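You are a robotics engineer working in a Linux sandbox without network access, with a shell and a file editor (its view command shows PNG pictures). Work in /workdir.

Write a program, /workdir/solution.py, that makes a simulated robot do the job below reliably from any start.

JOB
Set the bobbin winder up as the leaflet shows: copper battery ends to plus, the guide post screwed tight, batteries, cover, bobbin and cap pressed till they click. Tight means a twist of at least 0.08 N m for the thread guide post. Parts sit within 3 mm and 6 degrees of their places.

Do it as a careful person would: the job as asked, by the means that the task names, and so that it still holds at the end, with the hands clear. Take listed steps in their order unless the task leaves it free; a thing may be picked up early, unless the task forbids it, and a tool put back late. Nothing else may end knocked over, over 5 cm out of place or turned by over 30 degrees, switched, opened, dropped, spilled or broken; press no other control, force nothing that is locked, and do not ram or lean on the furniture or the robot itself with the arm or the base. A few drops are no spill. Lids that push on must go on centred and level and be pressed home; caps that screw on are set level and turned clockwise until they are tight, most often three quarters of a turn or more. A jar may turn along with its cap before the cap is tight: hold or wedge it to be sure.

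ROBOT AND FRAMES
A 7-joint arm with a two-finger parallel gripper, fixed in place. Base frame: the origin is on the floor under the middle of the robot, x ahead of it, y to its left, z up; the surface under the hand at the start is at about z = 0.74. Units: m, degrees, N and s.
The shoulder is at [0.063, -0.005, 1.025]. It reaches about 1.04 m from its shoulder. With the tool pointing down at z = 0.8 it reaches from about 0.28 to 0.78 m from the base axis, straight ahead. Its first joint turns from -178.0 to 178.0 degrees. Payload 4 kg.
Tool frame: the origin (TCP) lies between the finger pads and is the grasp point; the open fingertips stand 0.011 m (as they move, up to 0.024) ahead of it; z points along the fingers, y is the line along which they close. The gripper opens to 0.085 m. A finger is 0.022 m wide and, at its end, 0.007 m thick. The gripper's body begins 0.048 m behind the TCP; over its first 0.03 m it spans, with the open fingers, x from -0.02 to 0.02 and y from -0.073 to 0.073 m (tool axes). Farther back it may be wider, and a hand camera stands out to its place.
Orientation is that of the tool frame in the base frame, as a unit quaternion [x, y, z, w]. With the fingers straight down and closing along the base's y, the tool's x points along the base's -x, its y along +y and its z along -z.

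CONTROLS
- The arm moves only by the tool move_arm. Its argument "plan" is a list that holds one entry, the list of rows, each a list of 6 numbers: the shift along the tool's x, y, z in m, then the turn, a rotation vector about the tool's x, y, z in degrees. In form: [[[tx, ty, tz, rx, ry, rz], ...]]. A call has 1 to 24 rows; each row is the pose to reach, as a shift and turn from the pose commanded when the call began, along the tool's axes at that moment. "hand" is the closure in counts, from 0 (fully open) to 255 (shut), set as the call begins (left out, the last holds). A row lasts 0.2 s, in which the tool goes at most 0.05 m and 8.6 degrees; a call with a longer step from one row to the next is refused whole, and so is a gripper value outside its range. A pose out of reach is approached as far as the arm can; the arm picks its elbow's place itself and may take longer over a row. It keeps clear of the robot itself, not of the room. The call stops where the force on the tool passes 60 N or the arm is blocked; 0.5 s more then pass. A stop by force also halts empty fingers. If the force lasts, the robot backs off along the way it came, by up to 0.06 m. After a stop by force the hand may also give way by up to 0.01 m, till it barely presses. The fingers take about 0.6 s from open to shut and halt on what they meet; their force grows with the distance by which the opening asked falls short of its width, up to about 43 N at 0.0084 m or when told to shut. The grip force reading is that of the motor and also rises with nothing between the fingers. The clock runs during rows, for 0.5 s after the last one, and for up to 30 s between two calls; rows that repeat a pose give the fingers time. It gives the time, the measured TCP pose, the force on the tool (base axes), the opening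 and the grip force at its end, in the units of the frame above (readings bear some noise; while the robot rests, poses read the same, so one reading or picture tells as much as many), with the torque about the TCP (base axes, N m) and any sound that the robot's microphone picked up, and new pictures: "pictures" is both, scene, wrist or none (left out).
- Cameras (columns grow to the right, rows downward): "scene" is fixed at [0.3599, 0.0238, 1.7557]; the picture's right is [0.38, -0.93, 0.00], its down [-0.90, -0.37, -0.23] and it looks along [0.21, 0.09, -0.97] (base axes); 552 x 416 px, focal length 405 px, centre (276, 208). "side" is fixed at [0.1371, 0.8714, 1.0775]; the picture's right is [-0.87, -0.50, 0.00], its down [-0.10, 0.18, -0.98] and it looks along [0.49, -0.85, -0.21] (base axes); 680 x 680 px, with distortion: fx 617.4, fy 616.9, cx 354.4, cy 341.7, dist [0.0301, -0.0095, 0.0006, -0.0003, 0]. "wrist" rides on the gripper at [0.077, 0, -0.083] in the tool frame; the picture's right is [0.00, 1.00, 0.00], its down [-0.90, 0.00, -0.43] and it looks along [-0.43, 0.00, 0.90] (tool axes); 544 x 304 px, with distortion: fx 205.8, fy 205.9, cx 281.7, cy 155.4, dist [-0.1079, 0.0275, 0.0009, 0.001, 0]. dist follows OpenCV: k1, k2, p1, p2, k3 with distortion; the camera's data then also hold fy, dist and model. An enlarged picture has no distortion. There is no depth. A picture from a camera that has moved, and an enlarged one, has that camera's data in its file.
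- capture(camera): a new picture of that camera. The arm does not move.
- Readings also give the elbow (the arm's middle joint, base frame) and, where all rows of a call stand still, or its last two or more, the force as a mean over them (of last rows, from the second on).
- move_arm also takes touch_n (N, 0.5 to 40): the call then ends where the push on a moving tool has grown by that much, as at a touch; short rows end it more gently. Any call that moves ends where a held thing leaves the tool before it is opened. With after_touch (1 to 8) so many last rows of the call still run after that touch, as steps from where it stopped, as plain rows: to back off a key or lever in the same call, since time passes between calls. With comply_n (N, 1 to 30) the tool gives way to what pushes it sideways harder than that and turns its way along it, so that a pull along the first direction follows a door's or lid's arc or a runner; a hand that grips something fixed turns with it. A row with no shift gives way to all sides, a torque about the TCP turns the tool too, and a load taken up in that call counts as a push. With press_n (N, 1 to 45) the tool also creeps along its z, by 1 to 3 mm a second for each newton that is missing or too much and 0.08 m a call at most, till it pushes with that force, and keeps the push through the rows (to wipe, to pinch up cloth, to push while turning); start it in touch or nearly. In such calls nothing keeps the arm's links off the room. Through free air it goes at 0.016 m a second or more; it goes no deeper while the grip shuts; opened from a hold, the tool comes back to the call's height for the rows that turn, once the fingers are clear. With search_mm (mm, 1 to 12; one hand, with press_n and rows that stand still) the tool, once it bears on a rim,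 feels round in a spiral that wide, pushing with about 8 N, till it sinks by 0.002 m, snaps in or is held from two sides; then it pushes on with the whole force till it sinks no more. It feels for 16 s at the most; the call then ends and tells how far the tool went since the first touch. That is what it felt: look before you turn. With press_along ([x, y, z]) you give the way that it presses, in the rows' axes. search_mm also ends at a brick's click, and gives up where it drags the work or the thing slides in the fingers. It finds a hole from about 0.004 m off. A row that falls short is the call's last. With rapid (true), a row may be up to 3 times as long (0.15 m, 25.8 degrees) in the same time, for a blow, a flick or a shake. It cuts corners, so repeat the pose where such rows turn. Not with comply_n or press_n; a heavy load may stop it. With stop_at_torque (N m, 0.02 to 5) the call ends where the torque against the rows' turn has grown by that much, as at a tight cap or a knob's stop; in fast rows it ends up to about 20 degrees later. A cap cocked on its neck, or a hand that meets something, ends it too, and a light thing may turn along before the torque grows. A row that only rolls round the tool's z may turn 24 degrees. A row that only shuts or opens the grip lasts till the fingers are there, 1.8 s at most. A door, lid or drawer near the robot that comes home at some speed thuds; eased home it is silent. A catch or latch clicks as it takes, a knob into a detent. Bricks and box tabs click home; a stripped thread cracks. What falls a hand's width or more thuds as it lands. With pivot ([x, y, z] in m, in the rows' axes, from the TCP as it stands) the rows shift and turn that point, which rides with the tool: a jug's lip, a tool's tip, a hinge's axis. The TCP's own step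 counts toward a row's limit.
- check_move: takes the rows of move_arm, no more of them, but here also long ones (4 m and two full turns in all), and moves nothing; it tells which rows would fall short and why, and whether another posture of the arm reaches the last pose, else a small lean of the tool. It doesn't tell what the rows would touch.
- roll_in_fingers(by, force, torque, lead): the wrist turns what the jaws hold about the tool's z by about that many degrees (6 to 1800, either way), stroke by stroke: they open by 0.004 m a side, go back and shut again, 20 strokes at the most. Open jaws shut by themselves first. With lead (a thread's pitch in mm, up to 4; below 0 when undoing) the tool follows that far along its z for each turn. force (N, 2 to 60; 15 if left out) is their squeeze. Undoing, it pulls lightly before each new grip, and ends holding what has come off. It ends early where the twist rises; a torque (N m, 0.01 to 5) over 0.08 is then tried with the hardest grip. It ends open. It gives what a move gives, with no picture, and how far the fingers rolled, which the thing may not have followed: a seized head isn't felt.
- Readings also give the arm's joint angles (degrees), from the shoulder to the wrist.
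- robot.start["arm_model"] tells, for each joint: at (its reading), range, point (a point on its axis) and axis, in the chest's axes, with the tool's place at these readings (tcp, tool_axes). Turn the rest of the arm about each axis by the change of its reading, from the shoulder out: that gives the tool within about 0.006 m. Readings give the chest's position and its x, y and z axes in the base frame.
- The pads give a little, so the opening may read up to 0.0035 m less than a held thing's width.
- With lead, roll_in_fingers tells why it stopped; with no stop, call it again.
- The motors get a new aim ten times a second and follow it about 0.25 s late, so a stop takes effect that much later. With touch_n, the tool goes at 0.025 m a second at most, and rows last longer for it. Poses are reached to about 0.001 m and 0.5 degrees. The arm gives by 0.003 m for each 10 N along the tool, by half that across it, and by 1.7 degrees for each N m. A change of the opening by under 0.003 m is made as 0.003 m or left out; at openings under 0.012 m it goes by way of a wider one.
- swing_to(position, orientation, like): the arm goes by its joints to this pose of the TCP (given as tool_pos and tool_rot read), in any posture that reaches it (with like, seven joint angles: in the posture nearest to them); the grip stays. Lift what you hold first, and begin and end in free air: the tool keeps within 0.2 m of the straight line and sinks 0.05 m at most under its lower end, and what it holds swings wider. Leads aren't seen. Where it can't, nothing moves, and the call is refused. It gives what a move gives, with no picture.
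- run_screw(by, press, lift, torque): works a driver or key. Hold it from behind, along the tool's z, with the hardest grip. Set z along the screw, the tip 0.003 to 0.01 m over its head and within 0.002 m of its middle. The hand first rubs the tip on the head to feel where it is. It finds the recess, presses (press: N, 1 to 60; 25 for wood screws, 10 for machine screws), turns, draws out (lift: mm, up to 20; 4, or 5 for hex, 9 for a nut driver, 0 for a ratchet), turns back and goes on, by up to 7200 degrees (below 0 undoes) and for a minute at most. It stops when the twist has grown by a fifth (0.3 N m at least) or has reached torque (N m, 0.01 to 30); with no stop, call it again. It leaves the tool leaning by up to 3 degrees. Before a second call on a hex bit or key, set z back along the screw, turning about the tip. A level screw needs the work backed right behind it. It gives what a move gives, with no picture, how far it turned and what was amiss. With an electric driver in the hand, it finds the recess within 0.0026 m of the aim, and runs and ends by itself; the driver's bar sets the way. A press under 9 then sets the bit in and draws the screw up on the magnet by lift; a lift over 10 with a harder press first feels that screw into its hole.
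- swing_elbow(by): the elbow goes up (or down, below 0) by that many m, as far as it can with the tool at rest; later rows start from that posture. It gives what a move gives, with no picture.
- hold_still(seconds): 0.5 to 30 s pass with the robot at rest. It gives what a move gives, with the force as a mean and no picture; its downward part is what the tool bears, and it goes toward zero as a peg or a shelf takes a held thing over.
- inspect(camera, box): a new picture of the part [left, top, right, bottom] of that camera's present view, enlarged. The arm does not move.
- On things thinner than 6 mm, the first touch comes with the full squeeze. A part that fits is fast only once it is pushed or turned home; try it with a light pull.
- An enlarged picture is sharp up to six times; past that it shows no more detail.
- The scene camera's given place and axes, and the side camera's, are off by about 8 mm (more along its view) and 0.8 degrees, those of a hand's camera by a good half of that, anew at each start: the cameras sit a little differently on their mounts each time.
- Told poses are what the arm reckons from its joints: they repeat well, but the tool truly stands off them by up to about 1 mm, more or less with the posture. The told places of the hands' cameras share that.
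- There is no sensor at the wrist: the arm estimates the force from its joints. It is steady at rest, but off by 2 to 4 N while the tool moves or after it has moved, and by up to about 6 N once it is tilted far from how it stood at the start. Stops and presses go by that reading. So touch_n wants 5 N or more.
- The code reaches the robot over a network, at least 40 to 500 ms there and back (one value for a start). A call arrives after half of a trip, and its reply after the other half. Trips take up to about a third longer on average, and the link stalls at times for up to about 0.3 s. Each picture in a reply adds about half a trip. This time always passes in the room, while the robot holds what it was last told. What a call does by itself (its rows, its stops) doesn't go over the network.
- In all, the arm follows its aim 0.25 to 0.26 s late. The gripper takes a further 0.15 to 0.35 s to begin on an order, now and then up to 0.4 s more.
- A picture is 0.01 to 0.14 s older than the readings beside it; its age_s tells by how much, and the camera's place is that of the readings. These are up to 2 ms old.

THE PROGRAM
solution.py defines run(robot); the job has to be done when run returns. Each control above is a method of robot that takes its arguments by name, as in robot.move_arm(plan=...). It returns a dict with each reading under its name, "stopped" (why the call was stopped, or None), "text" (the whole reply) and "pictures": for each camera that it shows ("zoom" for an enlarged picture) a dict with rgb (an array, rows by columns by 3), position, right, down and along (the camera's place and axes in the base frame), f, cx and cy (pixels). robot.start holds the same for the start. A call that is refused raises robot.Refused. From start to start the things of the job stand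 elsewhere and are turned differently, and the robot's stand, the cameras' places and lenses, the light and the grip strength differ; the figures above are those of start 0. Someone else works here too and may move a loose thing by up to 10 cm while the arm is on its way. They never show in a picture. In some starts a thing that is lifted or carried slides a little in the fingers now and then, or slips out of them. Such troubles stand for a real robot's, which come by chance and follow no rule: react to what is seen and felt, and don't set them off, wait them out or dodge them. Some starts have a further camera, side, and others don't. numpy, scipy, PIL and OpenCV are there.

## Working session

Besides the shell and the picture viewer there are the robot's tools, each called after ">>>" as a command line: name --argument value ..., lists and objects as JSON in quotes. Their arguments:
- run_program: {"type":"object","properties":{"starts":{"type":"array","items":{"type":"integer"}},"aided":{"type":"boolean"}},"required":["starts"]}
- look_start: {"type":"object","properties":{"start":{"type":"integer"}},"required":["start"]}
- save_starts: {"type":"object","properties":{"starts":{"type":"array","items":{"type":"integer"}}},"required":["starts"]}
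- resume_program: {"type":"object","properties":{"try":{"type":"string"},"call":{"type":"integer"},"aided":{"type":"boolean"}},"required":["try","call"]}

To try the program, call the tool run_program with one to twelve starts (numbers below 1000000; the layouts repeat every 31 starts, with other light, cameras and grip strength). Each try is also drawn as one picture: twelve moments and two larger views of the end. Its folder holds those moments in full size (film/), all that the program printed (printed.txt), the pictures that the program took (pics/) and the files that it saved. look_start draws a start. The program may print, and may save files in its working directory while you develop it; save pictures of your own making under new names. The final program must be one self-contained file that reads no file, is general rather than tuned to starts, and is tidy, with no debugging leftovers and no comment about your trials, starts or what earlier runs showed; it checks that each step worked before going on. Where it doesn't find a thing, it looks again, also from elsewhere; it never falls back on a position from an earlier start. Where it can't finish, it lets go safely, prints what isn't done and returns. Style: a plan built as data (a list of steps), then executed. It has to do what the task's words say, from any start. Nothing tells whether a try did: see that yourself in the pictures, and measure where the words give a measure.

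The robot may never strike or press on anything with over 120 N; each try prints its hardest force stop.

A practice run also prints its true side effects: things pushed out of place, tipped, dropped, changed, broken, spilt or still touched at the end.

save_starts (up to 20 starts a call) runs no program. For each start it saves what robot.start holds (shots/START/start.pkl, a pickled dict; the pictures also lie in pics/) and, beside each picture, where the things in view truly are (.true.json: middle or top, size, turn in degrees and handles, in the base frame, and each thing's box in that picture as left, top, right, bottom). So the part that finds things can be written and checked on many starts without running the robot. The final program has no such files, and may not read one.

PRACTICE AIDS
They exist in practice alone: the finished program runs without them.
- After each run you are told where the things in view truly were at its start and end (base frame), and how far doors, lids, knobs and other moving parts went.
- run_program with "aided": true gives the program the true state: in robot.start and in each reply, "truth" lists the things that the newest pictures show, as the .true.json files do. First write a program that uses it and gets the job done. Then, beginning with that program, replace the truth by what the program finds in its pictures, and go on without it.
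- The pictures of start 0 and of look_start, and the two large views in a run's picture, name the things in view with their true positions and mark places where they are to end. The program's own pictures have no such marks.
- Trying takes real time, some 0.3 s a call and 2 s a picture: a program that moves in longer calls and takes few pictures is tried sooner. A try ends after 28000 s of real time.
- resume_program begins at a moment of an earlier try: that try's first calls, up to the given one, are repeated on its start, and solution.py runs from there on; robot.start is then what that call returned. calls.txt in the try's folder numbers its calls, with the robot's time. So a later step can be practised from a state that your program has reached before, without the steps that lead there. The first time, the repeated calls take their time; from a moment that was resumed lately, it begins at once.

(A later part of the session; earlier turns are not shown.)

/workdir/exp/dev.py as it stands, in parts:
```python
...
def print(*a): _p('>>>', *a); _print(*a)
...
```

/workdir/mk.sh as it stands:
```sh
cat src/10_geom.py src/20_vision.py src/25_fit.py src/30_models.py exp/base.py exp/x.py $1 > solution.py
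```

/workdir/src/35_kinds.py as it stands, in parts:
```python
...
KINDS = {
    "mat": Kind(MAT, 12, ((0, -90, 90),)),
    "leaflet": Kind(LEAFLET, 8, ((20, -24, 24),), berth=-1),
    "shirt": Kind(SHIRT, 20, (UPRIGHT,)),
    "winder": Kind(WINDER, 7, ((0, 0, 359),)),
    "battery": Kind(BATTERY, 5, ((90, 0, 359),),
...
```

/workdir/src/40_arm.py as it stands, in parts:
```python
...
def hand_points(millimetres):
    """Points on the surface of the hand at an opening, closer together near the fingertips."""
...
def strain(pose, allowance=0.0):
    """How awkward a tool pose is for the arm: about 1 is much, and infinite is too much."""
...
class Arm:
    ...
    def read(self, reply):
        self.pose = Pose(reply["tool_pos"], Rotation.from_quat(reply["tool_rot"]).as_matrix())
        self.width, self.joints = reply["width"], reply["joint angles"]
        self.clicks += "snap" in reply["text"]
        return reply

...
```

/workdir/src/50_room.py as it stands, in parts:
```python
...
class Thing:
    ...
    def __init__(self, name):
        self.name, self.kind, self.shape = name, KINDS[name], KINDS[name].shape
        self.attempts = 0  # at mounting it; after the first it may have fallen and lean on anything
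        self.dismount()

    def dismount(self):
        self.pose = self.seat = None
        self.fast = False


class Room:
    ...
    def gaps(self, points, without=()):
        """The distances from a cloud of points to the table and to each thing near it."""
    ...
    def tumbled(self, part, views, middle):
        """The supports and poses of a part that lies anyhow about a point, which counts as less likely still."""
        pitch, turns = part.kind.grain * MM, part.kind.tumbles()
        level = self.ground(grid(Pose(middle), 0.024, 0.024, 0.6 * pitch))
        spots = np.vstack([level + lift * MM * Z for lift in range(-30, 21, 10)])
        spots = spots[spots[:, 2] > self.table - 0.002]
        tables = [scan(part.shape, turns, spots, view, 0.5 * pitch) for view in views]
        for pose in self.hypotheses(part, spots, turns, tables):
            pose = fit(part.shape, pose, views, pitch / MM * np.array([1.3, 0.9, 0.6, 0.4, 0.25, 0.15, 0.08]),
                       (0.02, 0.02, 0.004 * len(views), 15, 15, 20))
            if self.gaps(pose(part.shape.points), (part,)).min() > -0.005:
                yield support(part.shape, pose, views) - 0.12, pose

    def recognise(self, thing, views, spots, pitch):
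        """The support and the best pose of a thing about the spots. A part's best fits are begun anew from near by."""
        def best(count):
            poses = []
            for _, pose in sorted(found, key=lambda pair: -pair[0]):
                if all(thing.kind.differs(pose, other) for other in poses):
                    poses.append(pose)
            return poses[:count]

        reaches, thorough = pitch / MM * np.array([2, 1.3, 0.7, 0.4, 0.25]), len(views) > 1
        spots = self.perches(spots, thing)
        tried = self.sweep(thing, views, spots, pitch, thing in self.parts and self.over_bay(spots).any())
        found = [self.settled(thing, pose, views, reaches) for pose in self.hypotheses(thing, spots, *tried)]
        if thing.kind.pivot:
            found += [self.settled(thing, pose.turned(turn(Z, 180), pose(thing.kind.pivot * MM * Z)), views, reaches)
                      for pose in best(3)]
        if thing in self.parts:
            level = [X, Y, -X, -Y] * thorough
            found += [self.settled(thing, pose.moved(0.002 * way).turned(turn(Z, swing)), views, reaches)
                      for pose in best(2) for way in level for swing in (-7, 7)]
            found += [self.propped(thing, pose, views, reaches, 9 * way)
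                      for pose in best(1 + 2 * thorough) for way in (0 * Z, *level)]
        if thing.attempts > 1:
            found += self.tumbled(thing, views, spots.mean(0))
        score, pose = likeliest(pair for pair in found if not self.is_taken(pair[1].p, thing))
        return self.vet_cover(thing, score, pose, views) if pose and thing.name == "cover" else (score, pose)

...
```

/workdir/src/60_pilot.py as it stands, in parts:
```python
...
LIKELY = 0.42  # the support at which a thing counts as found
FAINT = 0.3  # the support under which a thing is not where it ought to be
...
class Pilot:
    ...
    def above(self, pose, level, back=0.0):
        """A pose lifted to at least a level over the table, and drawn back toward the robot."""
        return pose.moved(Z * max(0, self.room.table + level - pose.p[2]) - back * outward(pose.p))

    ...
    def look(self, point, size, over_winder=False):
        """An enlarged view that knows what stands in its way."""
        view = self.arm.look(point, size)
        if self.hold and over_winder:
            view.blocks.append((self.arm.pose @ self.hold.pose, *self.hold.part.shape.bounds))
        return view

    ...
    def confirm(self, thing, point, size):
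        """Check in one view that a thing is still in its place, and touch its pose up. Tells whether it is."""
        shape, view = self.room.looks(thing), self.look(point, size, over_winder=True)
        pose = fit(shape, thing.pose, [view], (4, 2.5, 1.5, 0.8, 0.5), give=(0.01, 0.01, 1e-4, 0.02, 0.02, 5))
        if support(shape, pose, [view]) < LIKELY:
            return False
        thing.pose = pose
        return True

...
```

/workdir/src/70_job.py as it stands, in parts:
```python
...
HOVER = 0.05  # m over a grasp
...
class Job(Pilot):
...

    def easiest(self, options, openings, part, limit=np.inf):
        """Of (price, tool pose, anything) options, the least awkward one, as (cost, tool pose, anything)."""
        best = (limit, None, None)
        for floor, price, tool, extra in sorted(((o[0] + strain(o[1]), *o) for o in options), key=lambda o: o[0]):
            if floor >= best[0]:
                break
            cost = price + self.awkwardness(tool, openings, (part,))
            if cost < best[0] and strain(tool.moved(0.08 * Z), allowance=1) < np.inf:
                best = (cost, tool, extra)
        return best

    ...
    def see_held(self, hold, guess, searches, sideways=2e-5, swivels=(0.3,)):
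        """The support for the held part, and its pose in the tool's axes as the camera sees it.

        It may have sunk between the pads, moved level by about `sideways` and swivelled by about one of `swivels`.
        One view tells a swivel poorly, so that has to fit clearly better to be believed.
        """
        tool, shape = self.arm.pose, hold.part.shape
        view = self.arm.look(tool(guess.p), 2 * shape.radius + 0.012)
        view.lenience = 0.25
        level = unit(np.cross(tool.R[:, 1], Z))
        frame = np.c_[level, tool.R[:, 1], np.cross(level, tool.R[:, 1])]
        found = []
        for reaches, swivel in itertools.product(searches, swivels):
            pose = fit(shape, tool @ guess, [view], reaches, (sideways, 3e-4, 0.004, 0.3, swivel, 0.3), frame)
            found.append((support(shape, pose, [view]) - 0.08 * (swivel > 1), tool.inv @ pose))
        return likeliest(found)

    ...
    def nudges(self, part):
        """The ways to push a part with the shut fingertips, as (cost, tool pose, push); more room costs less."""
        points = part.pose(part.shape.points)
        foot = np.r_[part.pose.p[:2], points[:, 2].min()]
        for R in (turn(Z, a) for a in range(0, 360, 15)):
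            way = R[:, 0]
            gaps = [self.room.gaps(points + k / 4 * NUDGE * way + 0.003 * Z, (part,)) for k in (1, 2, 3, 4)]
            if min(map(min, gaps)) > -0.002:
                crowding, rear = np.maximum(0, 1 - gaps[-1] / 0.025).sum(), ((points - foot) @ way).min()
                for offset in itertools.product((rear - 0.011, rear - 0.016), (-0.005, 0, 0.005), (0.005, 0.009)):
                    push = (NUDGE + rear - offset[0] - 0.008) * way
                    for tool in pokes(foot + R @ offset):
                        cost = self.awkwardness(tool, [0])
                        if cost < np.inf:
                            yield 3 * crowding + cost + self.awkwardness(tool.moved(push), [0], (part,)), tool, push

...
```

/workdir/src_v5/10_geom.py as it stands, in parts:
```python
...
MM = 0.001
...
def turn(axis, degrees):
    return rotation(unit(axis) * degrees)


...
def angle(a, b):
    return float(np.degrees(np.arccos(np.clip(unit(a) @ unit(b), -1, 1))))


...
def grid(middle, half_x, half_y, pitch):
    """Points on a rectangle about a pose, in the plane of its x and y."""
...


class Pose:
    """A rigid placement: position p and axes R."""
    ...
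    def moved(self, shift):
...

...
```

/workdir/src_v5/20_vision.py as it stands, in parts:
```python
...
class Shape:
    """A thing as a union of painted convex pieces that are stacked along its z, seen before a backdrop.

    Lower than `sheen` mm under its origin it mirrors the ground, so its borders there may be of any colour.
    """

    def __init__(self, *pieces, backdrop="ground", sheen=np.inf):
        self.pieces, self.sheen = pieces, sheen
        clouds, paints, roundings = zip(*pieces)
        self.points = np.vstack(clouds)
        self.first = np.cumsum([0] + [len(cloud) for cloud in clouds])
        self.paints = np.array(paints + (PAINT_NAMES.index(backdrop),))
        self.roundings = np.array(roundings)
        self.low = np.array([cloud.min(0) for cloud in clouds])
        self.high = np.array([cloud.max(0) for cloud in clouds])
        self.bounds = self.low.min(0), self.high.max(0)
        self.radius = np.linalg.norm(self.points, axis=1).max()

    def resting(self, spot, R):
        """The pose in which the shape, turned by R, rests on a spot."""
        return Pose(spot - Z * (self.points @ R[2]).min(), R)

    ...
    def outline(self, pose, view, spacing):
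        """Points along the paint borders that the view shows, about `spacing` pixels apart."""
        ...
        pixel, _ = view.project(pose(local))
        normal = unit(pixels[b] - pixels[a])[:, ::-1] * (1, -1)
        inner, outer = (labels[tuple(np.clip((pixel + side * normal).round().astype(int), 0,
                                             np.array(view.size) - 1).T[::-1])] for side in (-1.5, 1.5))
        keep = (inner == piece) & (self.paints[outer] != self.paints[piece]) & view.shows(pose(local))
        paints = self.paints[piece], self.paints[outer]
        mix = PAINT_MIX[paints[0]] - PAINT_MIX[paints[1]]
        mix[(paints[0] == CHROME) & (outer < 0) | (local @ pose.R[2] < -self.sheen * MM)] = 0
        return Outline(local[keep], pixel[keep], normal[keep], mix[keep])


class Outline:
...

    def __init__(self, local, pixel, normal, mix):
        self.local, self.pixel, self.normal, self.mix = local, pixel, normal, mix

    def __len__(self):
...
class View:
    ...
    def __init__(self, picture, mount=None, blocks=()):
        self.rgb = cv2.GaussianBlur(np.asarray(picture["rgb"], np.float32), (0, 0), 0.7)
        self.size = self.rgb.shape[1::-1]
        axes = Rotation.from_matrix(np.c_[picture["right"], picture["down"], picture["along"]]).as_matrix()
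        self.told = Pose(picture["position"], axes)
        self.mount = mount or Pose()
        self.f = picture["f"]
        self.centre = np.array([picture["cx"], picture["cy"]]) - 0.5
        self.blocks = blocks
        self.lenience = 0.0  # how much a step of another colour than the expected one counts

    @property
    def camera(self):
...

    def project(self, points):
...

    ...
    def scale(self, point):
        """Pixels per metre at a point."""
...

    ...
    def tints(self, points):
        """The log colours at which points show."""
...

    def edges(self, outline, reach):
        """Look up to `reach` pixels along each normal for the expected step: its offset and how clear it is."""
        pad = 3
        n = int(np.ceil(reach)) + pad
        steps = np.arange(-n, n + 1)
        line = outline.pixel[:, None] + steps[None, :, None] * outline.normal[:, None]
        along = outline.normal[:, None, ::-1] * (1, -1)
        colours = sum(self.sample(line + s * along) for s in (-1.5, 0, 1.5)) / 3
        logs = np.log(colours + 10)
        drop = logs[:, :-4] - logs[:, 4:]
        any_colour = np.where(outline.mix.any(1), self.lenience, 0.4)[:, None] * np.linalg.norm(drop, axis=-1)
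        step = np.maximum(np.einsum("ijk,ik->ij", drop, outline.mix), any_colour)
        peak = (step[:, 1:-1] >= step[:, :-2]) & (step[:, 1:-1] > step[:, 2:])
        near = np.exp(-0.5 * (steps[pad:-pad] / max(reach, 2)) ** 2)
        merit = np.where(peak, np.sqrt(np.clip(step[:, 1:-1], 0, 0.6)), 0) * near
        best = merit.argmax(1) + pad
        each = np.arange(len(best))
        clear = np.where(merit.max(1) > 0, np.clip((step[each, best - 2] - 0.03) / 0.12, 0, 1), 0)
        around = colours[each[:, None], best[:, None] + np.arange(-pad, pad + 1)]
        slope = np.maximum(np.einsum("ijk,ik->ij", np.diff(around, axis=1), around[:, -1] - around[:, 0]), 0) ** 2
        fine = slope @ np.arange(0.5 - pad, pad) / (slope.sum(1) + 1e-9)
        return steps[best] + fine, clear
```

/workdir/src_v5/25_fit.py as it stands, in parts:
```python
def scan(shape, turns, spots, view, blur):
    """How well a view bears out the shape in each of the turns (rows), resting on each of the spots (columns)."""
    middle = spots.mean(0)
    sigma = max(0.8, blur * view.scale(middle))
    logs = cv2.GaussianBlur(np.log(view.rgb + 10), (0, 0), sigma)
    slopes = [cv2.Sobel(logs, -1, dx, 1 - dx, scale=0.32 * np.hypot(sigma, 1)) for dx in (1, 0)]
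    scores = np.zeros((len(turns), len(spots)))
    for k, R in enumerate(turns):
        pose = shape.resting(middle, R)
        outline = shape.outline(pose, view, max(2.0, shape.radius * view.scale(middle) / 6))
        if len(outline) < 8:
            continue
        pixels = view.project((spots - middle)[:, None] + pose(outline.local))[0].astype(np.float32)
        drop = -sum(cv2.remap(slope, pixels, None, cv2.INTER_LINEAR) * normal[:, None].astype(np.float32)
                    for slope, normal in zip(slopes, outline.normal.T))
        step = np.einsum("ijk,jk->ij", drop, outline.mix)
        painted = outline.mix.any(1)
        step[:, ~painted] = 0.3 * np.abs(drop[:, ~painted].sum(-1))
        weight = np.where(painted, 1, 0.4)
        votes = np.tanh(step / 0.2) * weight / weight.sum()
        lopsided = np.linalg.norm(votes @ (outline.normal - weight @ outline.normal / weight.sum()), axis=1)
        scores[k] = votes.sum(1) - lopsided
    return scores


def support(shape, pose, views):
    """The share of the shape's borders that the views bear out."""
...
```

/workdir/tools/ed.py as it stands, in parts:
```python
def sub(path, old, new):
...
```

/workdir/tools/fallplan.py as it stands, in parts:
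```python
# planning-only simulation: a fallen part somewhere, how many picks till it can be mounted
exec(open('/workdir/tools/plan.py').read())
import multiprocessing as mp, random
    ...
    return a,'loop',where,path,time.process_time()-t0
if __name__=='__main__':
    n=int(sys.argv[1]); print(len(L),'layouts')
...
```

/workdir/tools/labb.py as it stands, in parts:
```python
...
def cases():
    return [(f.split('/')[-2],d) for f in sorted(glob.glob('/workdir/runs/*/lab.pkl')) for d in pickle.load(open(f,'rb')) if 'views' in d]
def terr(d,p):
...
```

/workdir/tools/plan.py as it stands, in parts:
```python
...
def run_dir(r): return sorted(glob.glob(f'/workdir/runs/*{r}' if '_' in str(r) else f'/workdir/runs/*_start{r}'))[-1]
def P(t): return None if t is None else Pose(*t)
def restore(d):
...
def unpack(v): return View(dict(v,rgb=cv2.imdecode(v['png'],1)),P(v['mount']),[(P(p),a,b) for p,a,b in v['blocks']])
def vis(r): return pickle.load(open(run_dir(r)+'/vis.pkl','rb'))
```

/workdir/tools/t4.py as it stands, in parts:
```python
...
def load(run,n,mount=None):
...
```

View /workdir/v/a.jpg

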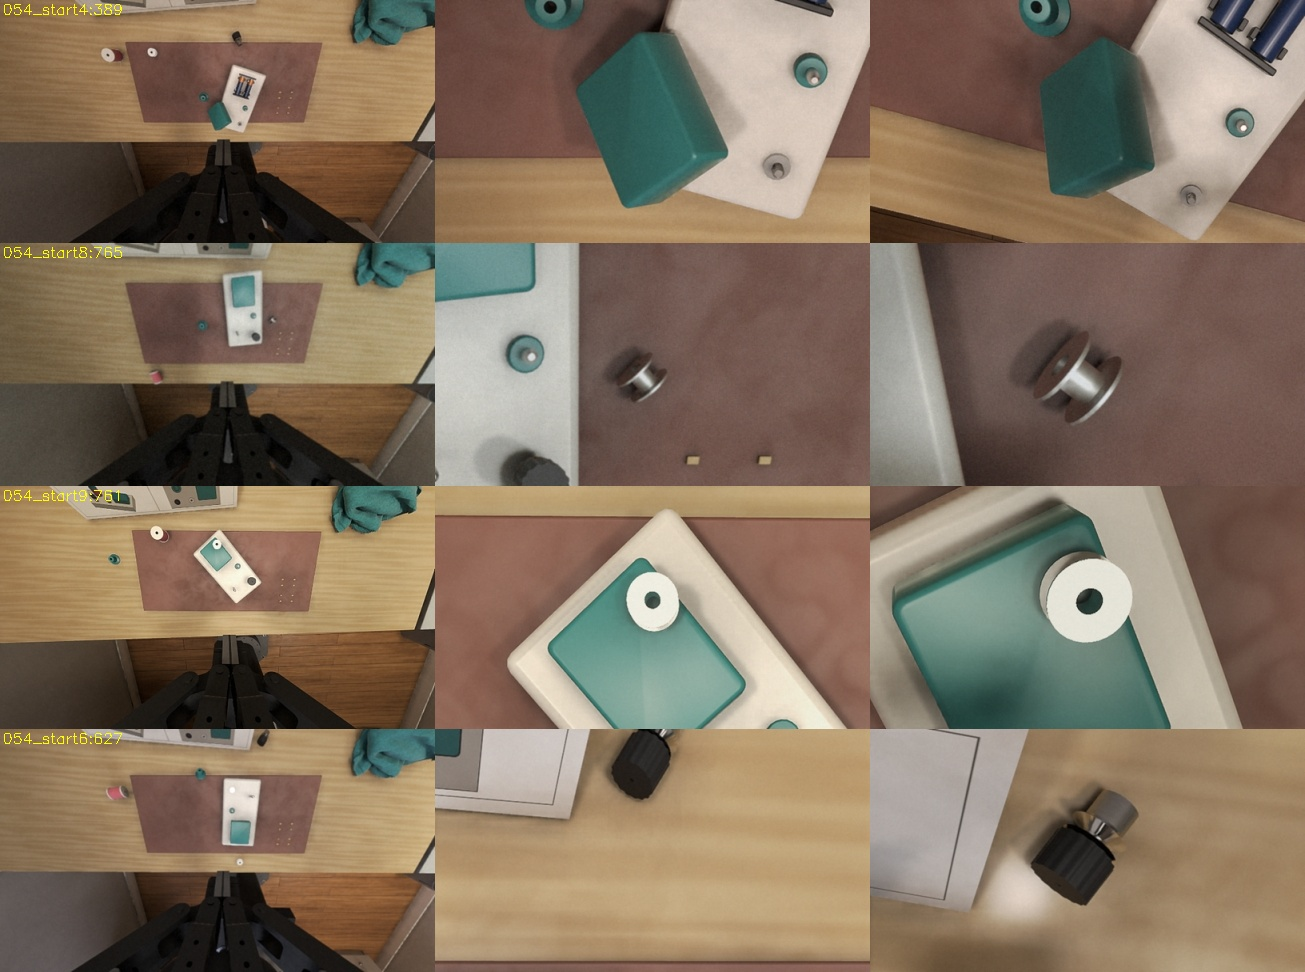

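```bash
cd /workdir && sed -n '/^750#389/,/LAB FAILED/p' runs/054_start4/dev.txt | cut -c1-130; echo; sed -n '/^1537#765/,/LAB FAILED/p' runs/054_start8/dev.txt | grep -v split| cut -c1-190; echo; sed -n '/^1636#761/,/^1698#805 >>>/p' runs/054_start9/dev.txt | cut -c1-190; echo;  sed -n '/^1302#644/,/LAB FAILED/p' runs/054_start6/dev.txt | cut -c1-130; echo;  sed -n '/^842#399/,/^902#426 >>>/p' runs/054_start7/dev.txt | cut -c1-130
```

```text
750#389 LAB cover (509 135 801) tilt 45 W (-54 44 22)
788#404 seek cover 58 23 0 63 0 13 70 (508 135 799) t33 az66 err(-0.7 0.1 -1.7) tt45 [37s]
801#408 recognise cover 0.49 (510 136 797) t43 az66 err(1.0 0.8 -3.8) tt45 [11s]
801#408 way_for cover direct (512 144 810) t35 r21 slant10 w55/66 
816#411 confirm cover False 0.39 (-2.7 -1.8 -0.0) -0.7 
816#411 >>> press the cover on: the cover is no longer where it was
820#416 recognise cover 0.48 (510 136 798) t44 az66 err(1.0 0.7 -3.5) tt45 [10s]
820#416 way_for cover direct (512 144 810) t35 r21 slant10 w55/66 
834#419 confirm cover False 0.37 (-2.5 -1.8 0.0) -0.7 
834#419 >>> press the cover on: the cover is no longer where it was
837#423 recognise cover 0.46 (510 136 796) t42 az64 err(1.0 0.7 -4.6) tt45 [13s]
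837#423 way_for cover direct (513 144 809) t34 r20 slant10 w55/66 
853#426 confirm cover False 0.38 (-3.3 -2.3 -0.0) -0.5 
853#426 >>> press the cover on: the cover is no longer where it was
858#431 recognise cover 0.49 (510 136 797) t43 az64 err(1.1 0.7 -4.1) tt45 [11s]
858#431 way_for cover direct (513 144 810) t34 r20 slant10 w55/66 
872#434 confirm cover False 0.36 (-2.7 -1.8 -0.0) -0.3 
872#434 >>> press the cover on: the cover is no longer where it was
876#439 recognise cover 0.50 (510 136 797) t42 az64 err(1.2 0.8 -4.3) tt45 [13s]
876#439 way_for cover direct (513 144 810) t34 r20 slant10 w55/66 
892#442 confirm cover False 0.39 (-3.5 -2.6 -0.0) -0.5 
892#442 >>> press the cover on: the cover is no longer where it was
892#442 LAB FAILED cover calls 49

1537#765 LAB bobbin (616 -62 759) tilt 90 W (-30 -84 -20)
1554#781 seek bobbin 22 48 24 27 36 17 24 76 (377 207 745) t0 az5 err(-238.5 268.9 -13.5) tt90 [9s]
1561#785 recognise bobbin 0.15 (355 195 751) t90 az37 err(-261.1 257.3 -8.1) tt90 [5s]
1611#825 seek bobbin 41 29 21 24 35 25 25 60 30 19 19 22 65 26 22 27 30 7 33 32 15 37 23 17 23 49 19 26 24 23 (615 -62 760) t93 az48 err(-0.5 -0.1 1.2) tt90 [37s]
1623#829 recognise bobbin 0.42 (616 -63 761) t92 az48 err(0.0 -0.5 2.4) tt90 [5s]
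1640#839 seek bobbin 28 35 27 19 26 71 (378 207 745) t0 az5 err(-238.1 269.4 -13.5) tt90 [7s]
1645#843 recognise bobbin 0.13 (360 194 751) t90 az6 err(-255.9 256.3 -8.0) tt90 
1687#878 seek FAILED bobbin 24 38 24 27 28 36 30 38 19 27 28 10 31 22 34 14 29 23 29 20 31 23 23 37 21
1687#878 >>> press the bobbin on its spindle: the bobbin was not found
1705#892 seek bobbin 50 25 20 33 58 24 31 37 30 76 (378 207 745) t0 az2 err(-238.4 269.3 -13.5) tt90 [12s]
1714#896 recognise bobbin 0.12 (355 189 753) t160 az-84 err(-261.1 251.4 -6.3) tt90 [6s]
1734#908 seek bobbin 25 49 21 59 37 18 33 66 (378 207 745) t0 az4 err(-238.1 269.1 -13.5) tt90 [11s]
1742#912 recognise bobbin 0.12 (357 202 750) t35 az-156 err(-258.6 264.2 -8.5) tt90 [5s]
1772#930 seek bobbin 48 23 27 22 41 37 33 30 22 24 35 67 (616 -62 760) t93 az48 err(-0.5 -0.1 1.0) tt90 [15s]
1777#934 recognise bobbin 0.41 (616 -63 763) t92 az48 err(0.4 -0.6 3.8) tt90 [4s]
1822#969 seek FAILED bobbin 32 15 28 23 24 32 31 27 21 23 26 30 22 7 25 38 23 25 22 20 24 19 27 32 24
1822#969 >>> press the bobbin on its spindle: the bobbin was not found
1870#1009 seek bobbin 23 41 22 37 43 28 32 59 23 18 25 19 41 63 27 26 21 31 49 16 33 28 25 12 26 49 23 25 29 29 (615 -62 760) t93 az48 err(-0.6 0.0 0.9) tt90 [32s]
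1879#1013 recognise bobbin 0.40 (616 -62 762) t92 az48 err(0.3 -0.5 2.9) tt90 
1895#1025 seek bobbin 44 31 35 16 53 20 27 72 (378 207 745) t0 az2 err(-238.0 269.0 -13.5) tt90 [8s]
1902#1029 recognise bobbin 0.11 (356 201 750) t35 az-168 err(-260.1 262.8 -8.5) tt90 
1953#1068 seek bobbin 28 19 45 27 15 35 32 37 25 21 20 65 29 30 23 23 21 42 32 17 16 24 15 48 26 24 24 24 23 (615 -62 760) t93 az48 err(-0.6 -0.2 1.2) tt90 [39s]
1964#1072 recognise bobbin 0.44 (616 -63 761) t92 az48 err(0.1 -0.5 2.3) tt90 [5s]
1964#1072 way_for bobbin via mat (624 -62 782) t23 r56 slant75 w20/31 [14s]
1986#1075 confirm bobbin False 0.28 (0.5 1.0 0.0) 2.1 
1986#1075 >>> press the bobbin on its spindle: the bobbin is no longer where it was
1992#1080 recognise bobbin 0.41 (616 -62 762) t92 az48 err(0.1 -0.5 3.4) tt90 
2018#1101 seek bobbin 23 32 44 26 22 35 26 32 44 36 35 22 32 23 65 (616 -62 760) t93 az48 err(-0.5 -0.1 1.1) tt90 [17s]
2026#1105 recognise bobbin 0.44 (616 -63 761) t92 az48 err(-0.1 -0.5 2.3) tt90 [5s]
2026#1105 way_for bobbin via mat (624 -62 782) t23 r56 slant75 w20/31 [14s]
2048#1108 confirm bobbin False 0.29 (0.9 1.5 -0.0) 2.1 
2048#1108 >>> press the bobbin on its spindle: the bobbin is no longer where it was
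2053#1113 recognise bobbin 0.40 (616 -63 762) t92 az48 err(0.5 -0.8 3.2) tt90 [5s]
2083#1132 seek bobbin 46 28 33 21 31 38 30 45 33 37 25 18 66 (615 -62 760) t93 az48 err(-0.6 -0.1 1.2) tt90 [17s]
2088#1136 recognise bobbin 0.43 (616 -63 762) t92 az48 err(0.2 -0.9 3.1) tt90 
2088#1136 way_for bobbin via mat (624 -62 781) t23 r56 slant75 w20/31 [10s]
2105#1139 confirm bobbin False 0.30 (1.2 1.9 0.0) 2.6 
2105#1139 >>> press the bobbin on its spindle: the bobbin is no longer where it was
2105#1139 LAB FAILED bobbin calls 370

1636#761 LAB bobbin (725 151 809) tilt 0 W (64 -15 29)
1698#805 seek FAILED bobbin 16 22 37 22 25 20 37 28 37 28 35 26 30 14 24 40 30 9 30 37 21 17 22 26 27 29 29 22 27 27
1698#805 >>> press the bobbin on its spindle: the bobbin was not found

1302#644 nudge (799 70 822) t10 r-76 by (41.3 10.7 -0.3) [22s]
1309#649 recognise post 0.69 (812 89 751) t77 az123 err(1.0 1.4 0.8) tt78 [7s]
1320#653 recognise post 0.65 (812 89 751) t77 az123 err(0.5 1.3 0.6) tt78 [6s]
1320#653 way_for post via mat (804 91 772) t20 r-66 slant90 w22/33 [13s]
1344#655 MOVED thread guide post (811 88 750) (824 79 750)
1344#655 MOVED bobbin winder leaflet (878 310 873) (894 307 873)
1344#656 confirm post False 0.21 (0.6 2.9 -0.0) -6.7 
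1344#656 >>> screw the guide post tight: the post is no longer where it was
1351#661 recognise post 0.71 (825 80 750) t77 az97 err(0.5 1.2 0.4) tt78 [5s]
1359#665 recognise post 0.68 (825 80 751) t77 az97 err(0.5 1.2 0.9) tt78 [6s]
1359#665 way_for post via mat (819 82 772) t27 r-90 slant100 w22/33 [8s]
1378#667 MOVED thread guide post (824 79 750) (831 79 750)
1378#668 confirm post False 0.26 (-1.3 -1.6 -0.0) 0.3 
1378#668 >>> screw the guide post tight: the post is no longer where it was
1386#673 recognise post 0.73 (832 80 751) t77 az84 err(1.0 0.5 0.9) tt77 [7s]
1386#673 way_for post via mat (828 87 771) t17 r-105 slant85 w22/33 [8s]
1407#676 confirm post True 0.64 (-0.8 -1.0 -0.0) 0.8 
1410#678 feel 8N touch goal(1.0 0.2 19.2) 
1410#678 >>> screw the guide post tight: the fingers met something on the way to the post
1420#684 recognise post 0.73 (832 80 751) t77 az84 err(1.1 0.7 0.7) tt77 [7s]
1420#684 way_for post via mat (826 80 772) t36 r-101 slant110 w22/33 [8s]
1441#687 confirm post True 0.72 (-0.0 -0.5 0.0) -0.1 
1445#689 feel 8N touch goal(-0.1 -0.7 5.7) 
1445#689 >>> screw the guide post tight: the fingers met something on the way to the post
1456#695 recognise post 0.71 (832 80 751) t77 az84 err(1.1 0.8 0.8) tt77 [7s]
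1456#695 way_for post via mat (826 81 773) t32 r79 slant105 w22/33 [12s]
1481#698 swing (727 71 990) t32 r79 from q(-8 63 -17 22 2 83 43) to q(-16 43 -20 64 -16 58 94) 
1481#698 >>> screw the guide post tight: no clear route was found
1481#698 LAB FAILED post calls 67

842#399 LAB cover (800 168 773) tilt 146 W (-74 -80 -5)
852#406 seek cover 75 (798 168 777) t33 az44 err(-2.1 -0.1 3.7) tt146 [5s]
863#410 recognise cover 0.74 (799 168 775) t34 az44 err(-0.7 0.3 1.6) tt146 [10s]
863#410 way_for cover via mat (796 172 786) t22 r2 slant40 w68/79 
877#413 confirm cover True 0.89 (0.4 0.3 0.1) 0.4 
880#415 MOVED battery cover (800 171 774) (800 185 781)
884#417 >>> press the cover on: the cover was not gripped as planned
890#422 recognise cover 0.78 (799 183 780) t87 az108 err(-0.6 -0.5 0.7) tt93 [8s]
902#426 recognise cover 0.82 (800 183 780) t87 az108 err(-0.5 -0.3 0.9) tt93 [10s]
902#426 way_for none 
902#426 >>> press the cover on: the cover cannot be reached
```

```bash
cd /workdir && cat > tools/labo.py <<'E'
# overlays of the two-view result on lab cases: labo.py LENIENCE RUN:CALL ...
exec(open('/workdir/tools/plan.py').read())
def lab(r): return pickle.load(open(run_dir(r)+'/lab.pkl','rb'))
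def draw(view,shape,pose,z=1):
    im=np.clip(view.rgb[...,::-1]*1.1,0,255).astype(np.uint8); o=shape.outline(pose,view,5); c=view.project(pose.p)[0]; h=int(shape.radius*view.scale(pose.p)*1.25); k=200/h
    M=np.array([[k,0,200-k*c[0]],[0,k,200-k*c[1]]]); im=cv2.warpAffine(im,M,(400,400))
    d,cl=view.edges(o,3)
    for p,dd,cc in zip(o.pixel,d,cl): cv2.circle(im,tuple(((p-c)*k+200).astype(int)),2,(0,255,0) if cc>.5 and abs(dd)<2 else (0,0,255),-1)
    return im
if __name__=='__main__':
    ims=[]
    for a in sys.argv[2:]:
        run,c=a.split(':'); d=min(lab(run),key=lambda d:abs(d['call']-int(c))); r=restore(d['room']); r.white=d['white']; th=r.parts[d['index']]; th.pose=None; th.attempts=2; pitch=th.kind.grain*MM/3
        views=[unpack(v) for v in d['views']]
        for v in views: v.lenience=float(sys.argv[1])
        s,p=r.recognise(th,views,grid(Pose(d['place']),.022,.022,pitch),pitch); print(a,round(s,2),(p.p-d['truth']['centre'])*1000,angle(p.axis,Z),d['truth']['tilt'])
        ims+=[draw(v,th.shape,p) for v in views]
    ims+=[ims[0]*0]*(-len(ims)%4); cv2.imwrite('/workdir/v/a.jpg',np.vstack([np.hstack(ims[i:i+4]) for i in range(0,len(ims),4)]))
E
export OMP_NUM_THREADS=1; python tools/labo.py 0.25 054_start4:389 054_start8:765 054_start9:761 054_start7:399;  python tools/labo.py 0 054_start4:389 054_start8:765 054_start9:761 054_start7:399
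```

```text
054_start4:389 0.47 [-0.248  0.158 -1.941] 42.08262464739358 45
054_start8:765 0.69 [-0.042  0.456  0.752] 90.03402938074845 90
054_start9:761 0.85 [ 0.556 -0.117  0.168] 0.8341583041836176 0
054_start7:399 0.79 [-0.559  0.363  2.002] 33.92765553910324 146
054_start4:389 0.45 [ 0.968  0.95  -4.339] 43.370541125412515 45
054_start8:765 0.41 [ 0.289 -0.6    3.272] 92.33772498956505 90
054_start9:761 0.34 [-1.306  0.335  5.559] 34.98949776452377 0
054_start7:399 0.78 [-0.55   0.374  2.066] 33.98110992733367 146
```

View /workdir/v/a.jpg

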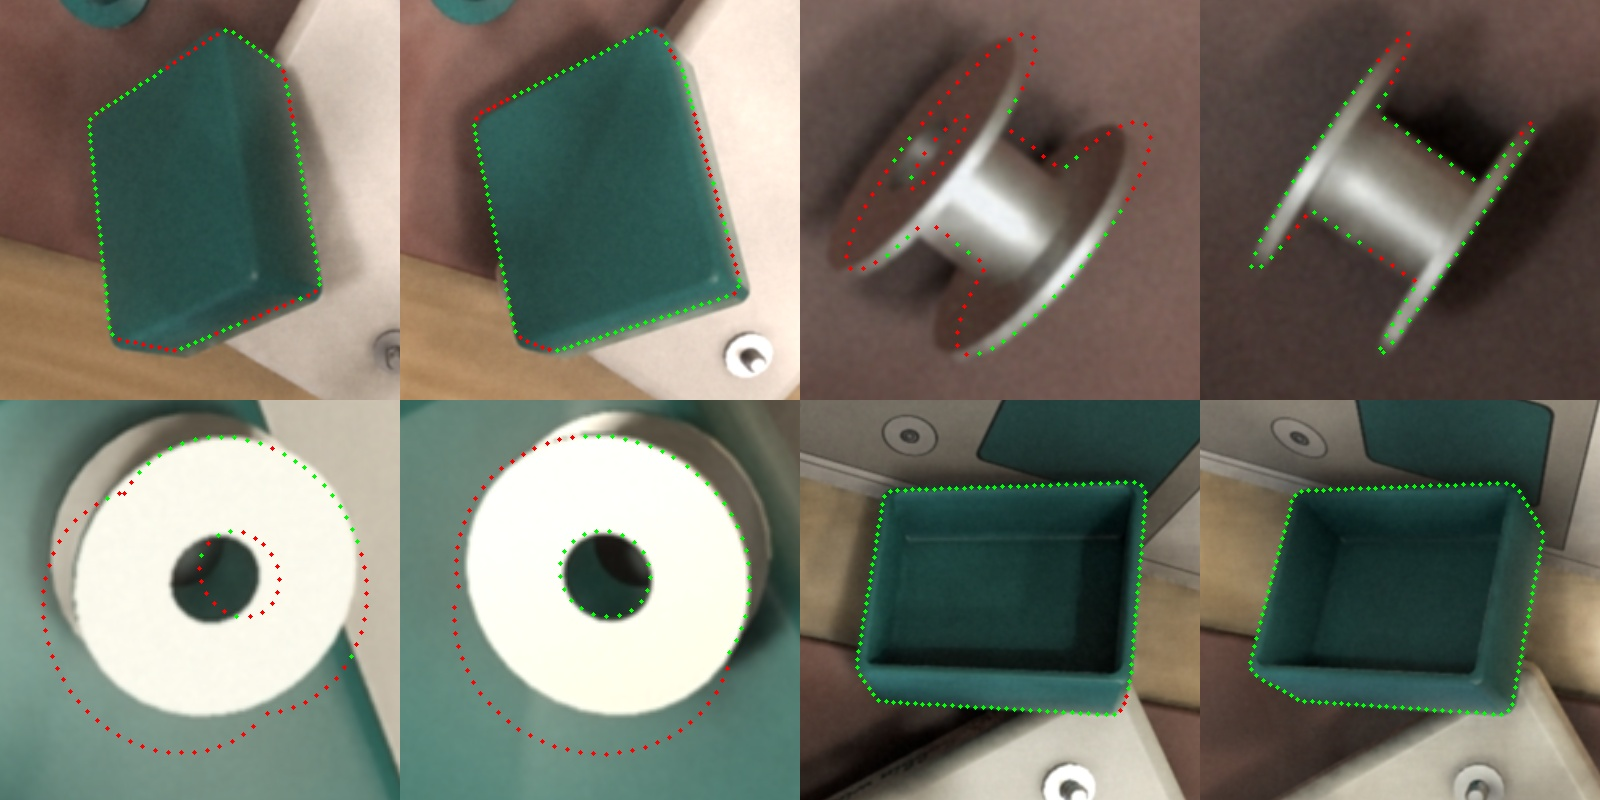

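```bash
cd /workdir && python - <<'E'
exec(open('tools/ed.py').read())
sub('src/20_vision.py','''    Lower than `sheen` mm under its origin it mirrors the ground, so its borders there may be of any colour.
    """

    def __init__(self, *pieces, backdrop="ground", sheen=np.inf):
        self.pieces, self.sheen = pieces, sheen
''','''    Lower than `sheen` mm under its origin it mirrors the ground, so its borders there may be of any colour.
    Elsewhere a step of another colour than the expected one counts by `lenience`.
    """

    def __init__(self, *pieces, backdrop="ground", sheen=np.inf, lenience=0.0):
        self.pieces, self.sheen, self.lenience = pieces, sheen, lenience
''')
sub('src/20_vision.py','''    def resting(self, spot, R):''','''    @functools.cached_property
    def lenient(self):
        """The same shape before an unknown backdrop."""
        return Shape(*self.pieces, sheen=self.sheen, lenience=0.25)

    def resting(self, spot, R):''')
sub('src/20_vision.py','normal[keep], mix[keep])','normal[keep], mix[keep], self.lenience)')
sub('src/20_vision.py','''    def __init__(self, local, pixel, normal, mix):
        self.local, self.pixel, self.normal, self.mix = local, pixel, normal, mix
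''','''    def __init__(self, local, pixel, normal, mix, lenience):
        self.local, self.pixel, self.normal, self.mix, self.lenience = local, pixel, normal, mix, lenience
''')
sub('src/20_vision.py','''        self.lenience = 0.0  # how much a step of another colour than the expected one counts
''','')
sub('src/20_vision.py','np.where(outline.mix.any(1), self.lenience, 0.4)','np.where(outline.mix.any(1), outline.lenience, 0.4)')
sub('src/25_fit.py','''        step[:, ~painted] = 0.3 * np.abs(drop[:, ~painted].sum(-1))
''','''        step[:, ~painted] = 0.3 * np.abs(drop[:, ~painted].sum(-1))
        if shape.lenience:
            step = np.maximum(step, shape.lenience * np.linalg.norm(drop, axis=-1))
''')
sub('src/70_job.py','''        tool, shape = self.arm.pose, hold.part.shape
        view = self.arm.look(tool(guess.p), 2 * shape.radius + 0.012)
        view.lenience = 0.25
''','''        tool, shape = self.arm.pose, hold.part.kind.shape.lenient
        view = self.arm.look(tool(guess.p), 2 * shape.radius + 0.012)
''')
sub('src/50_room.py','''        self.name, self.kind, self.shape = name, KINDS[name], KINDS[name].shape
        self.attempts = 0  # at mounting it; after the first it may have fallen and lean on anything
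        self.dismount()
''','''        self.name, self.kind = name, KINDS[name]
        self.attempts = 0
        self.dismount()

    @property
    def astray(self):
        """Whether an attempt to mount it has failed, so that it may lie anyhow and on anything."""
        return self.attempts > 1

    @property
    def shape(self):
        return self.kind.shape.lenient if self.astray else self.kind.shape
''')
sub('src/50_room.py','if thing.attempts > 1:','if thing.astray:')
sub('src/50_room.py','''            if self.gaps(pose(part.shape.points), (part,)).min() > -0.005:''','''            if self.gaps(np.vstack([pose.p, pose(part.shape.points)]), (part,)).min() > -0.005:''')
sub('src/60_pilot.py','''        if support(shape, pose, [view]) < LIKELY:
            return False''','''        if support(shape, pose, [view]) < (FAINT if thing.astray else LIKELY):
            return False''')
sub('src/70_job.py','''            if cost < best[0] and strain(tool.moved(0.08 * Z), allowance=1) < np.inf:
                best = (cost, tool, extra)
''','''            if cost < best[0] and self.open_above(tool, max(openings), part):
                best = (cost, tool, extra)
''')
sub('src/70_job.py','''    def easiest(self, options''','''    def open_above(self, tool, opening, part):
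        """Whether the hand can come down to a pose from straight above."""
        cloud = tool(hand_points(round(opening / MM)))
        return (strain(tool.moved(0.08 * Z), allowance=1) < np.inf
                and all(self.room.gaps(cloud + share * HOVER * Z, (part,)).min() > 0 for share in (0.5, 1)))

    def easiest(self, options''')
sub('src/70_job.py','''                        if cost < np.inf:
                            yield 3''','''                        if cost < np.inf and self.open_above(tool, 0, None):
                            yield 3''')
E
sed -i 's/^        for v in views: v.lenience=.*$//' tools/labo.py
cat > /tmp/u.py <<'E'
exec(open('/workdir/tools/plan.py').read())
C=[]
for f in sorted(glob.glob('/workdir/runs/0[3-5]*/vis.pkl')):
    for d in pickle.load(open(f,'rb')):
        if d['name']=='cover' and d['truth'] and d['got'][0]>.42 and 'mount' in d['views'][0] and np.linalg.norm(d['truth'][0]['centre']-d['got'][1][0])<.006: C.append((f.split('/')[-2],d))
rows=[]
for run,d in C:
    pose=P(d['got'][1]); tt=d['truth'][0]['tilt']
    if abs(tt-90)<20: continue
    if abs(angle(pose.axis,Z)-tt)>40: pose=pose@Pose(R=turn(X,180))
    st=[]
    for v in map(unpack,d['views']):
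        for hollow,side in enumerate([pose,pose@Pose(R=turn(X,180))]):
            if angle(side.axis,v.camera.p-side.p)<60:
                face=grid(side.moved(0.012*side.axis),0.027,0.021,MM)
                steps=sum(np.abs(v.tints(face+MM*w)-v.tints(face-MM*w)) for w in side.R.T[:2])
                ring=np.vstack([side(np.c_[np.linspace(-28,28,29),np.full(29,s*y),np.full(29,12)]*MM) for s in(-1,1) for y in (0,)])
                # rim against what lies just inside it, on the side nearest the camera
                out=[]
                for ax,h,l in ((0,33.7,22),(1,27.3,28)):
                    for s in (-1,1):
                        t=np.linspace(-l,l,21); prof=[]
                        for u in np.arange(h-7,h-0.9,0.75):
                            p=np.zeros((21,3)); p[:,ax]=s*u; p[:,1-ax]=t; p[:,2]=12; prof.append(np.median(v.tints(side(p*MM)).mean(1)))
                        prof=np.array(prof); out.append(max(prof[i+2:i+5].max()-prof[i] for i in range(len(prof)-2)))
                st.append((hollow,np.percentile(steps,97),max(out)))
    if st: rows.append((run,d['call'],tt,np.array(st)))
for h in (0,1):
    R=[r for r in rows if r[3][0,0]==h]; print('hollow' if h else 'top',len(R))
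    for name,f in (('first',lambda a:a[0,1]),('max',lambda a:a[:,1].max()),('min',lambda a:a[:,1].min()),('rim',lambda a:a[:,2].mean())):
        x=np.sort([f(r[3]) for r in R]); print('  ',name,(x[:8] if h else x[-8:]).round(2),np.median(x).round(2))
E
OMP_NUM_THREADS=1 python /tmp/u.py; (OMP_NUM_THREADS=1 python tools/labb.py 2 > /tmp/lb.txt 2>&1 &)
```

```text
top 71
   first [0.17 0.17 0.17 0.18 0.19 0.19 0.2  0.3 ] 0.12
   max [0.19 0.2  0.2  0.2  0.21 0.22 0.27 0.36] 0.14
   min [0.15 0.15 0.16 0.16 0.17 0.17 0.17 0.3 ] 0.1
   rim [0.26 0.29 0.31 0.33 0.36 0.38 0.4  0.53] 0.14
hollow 29
   first [0.43 0.53 0.73 0.74 0.75 0.75 0.76 0.78] 0.84
   max [0.43 0.67 0.73 0.75 0.75 0.79 0.8  0.84] 0.94
   min [0.35 0.53 0.6  0.69 0.72 0.74 0.74 0.75] 0.79
   rim [0.9  0.91 0.91 0.91 0.93 0.96 0.96 0.98] 1.02
```

```bash
cd /workdir; cat /tmp/lb.txt | tail -80; ls; wc -l src/*.py
```

```text
dev.sh
exp
mk.sh
pics
runs
shots
solution.py
src
src_old
src_v1
src_v2
src_v3
src_v4
src_v5
start0
tools
v
  108 src/10_geom.py
  186 src/20_vision.py
   94 src/25_fit.py
   48 src/30_models.py
  104 src/35_kinds.py
  191 src/40_arm.py
  225 src/50_room.py
  248 src/60_pilot.py
  436 src/70_job.py
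 1640 total
```

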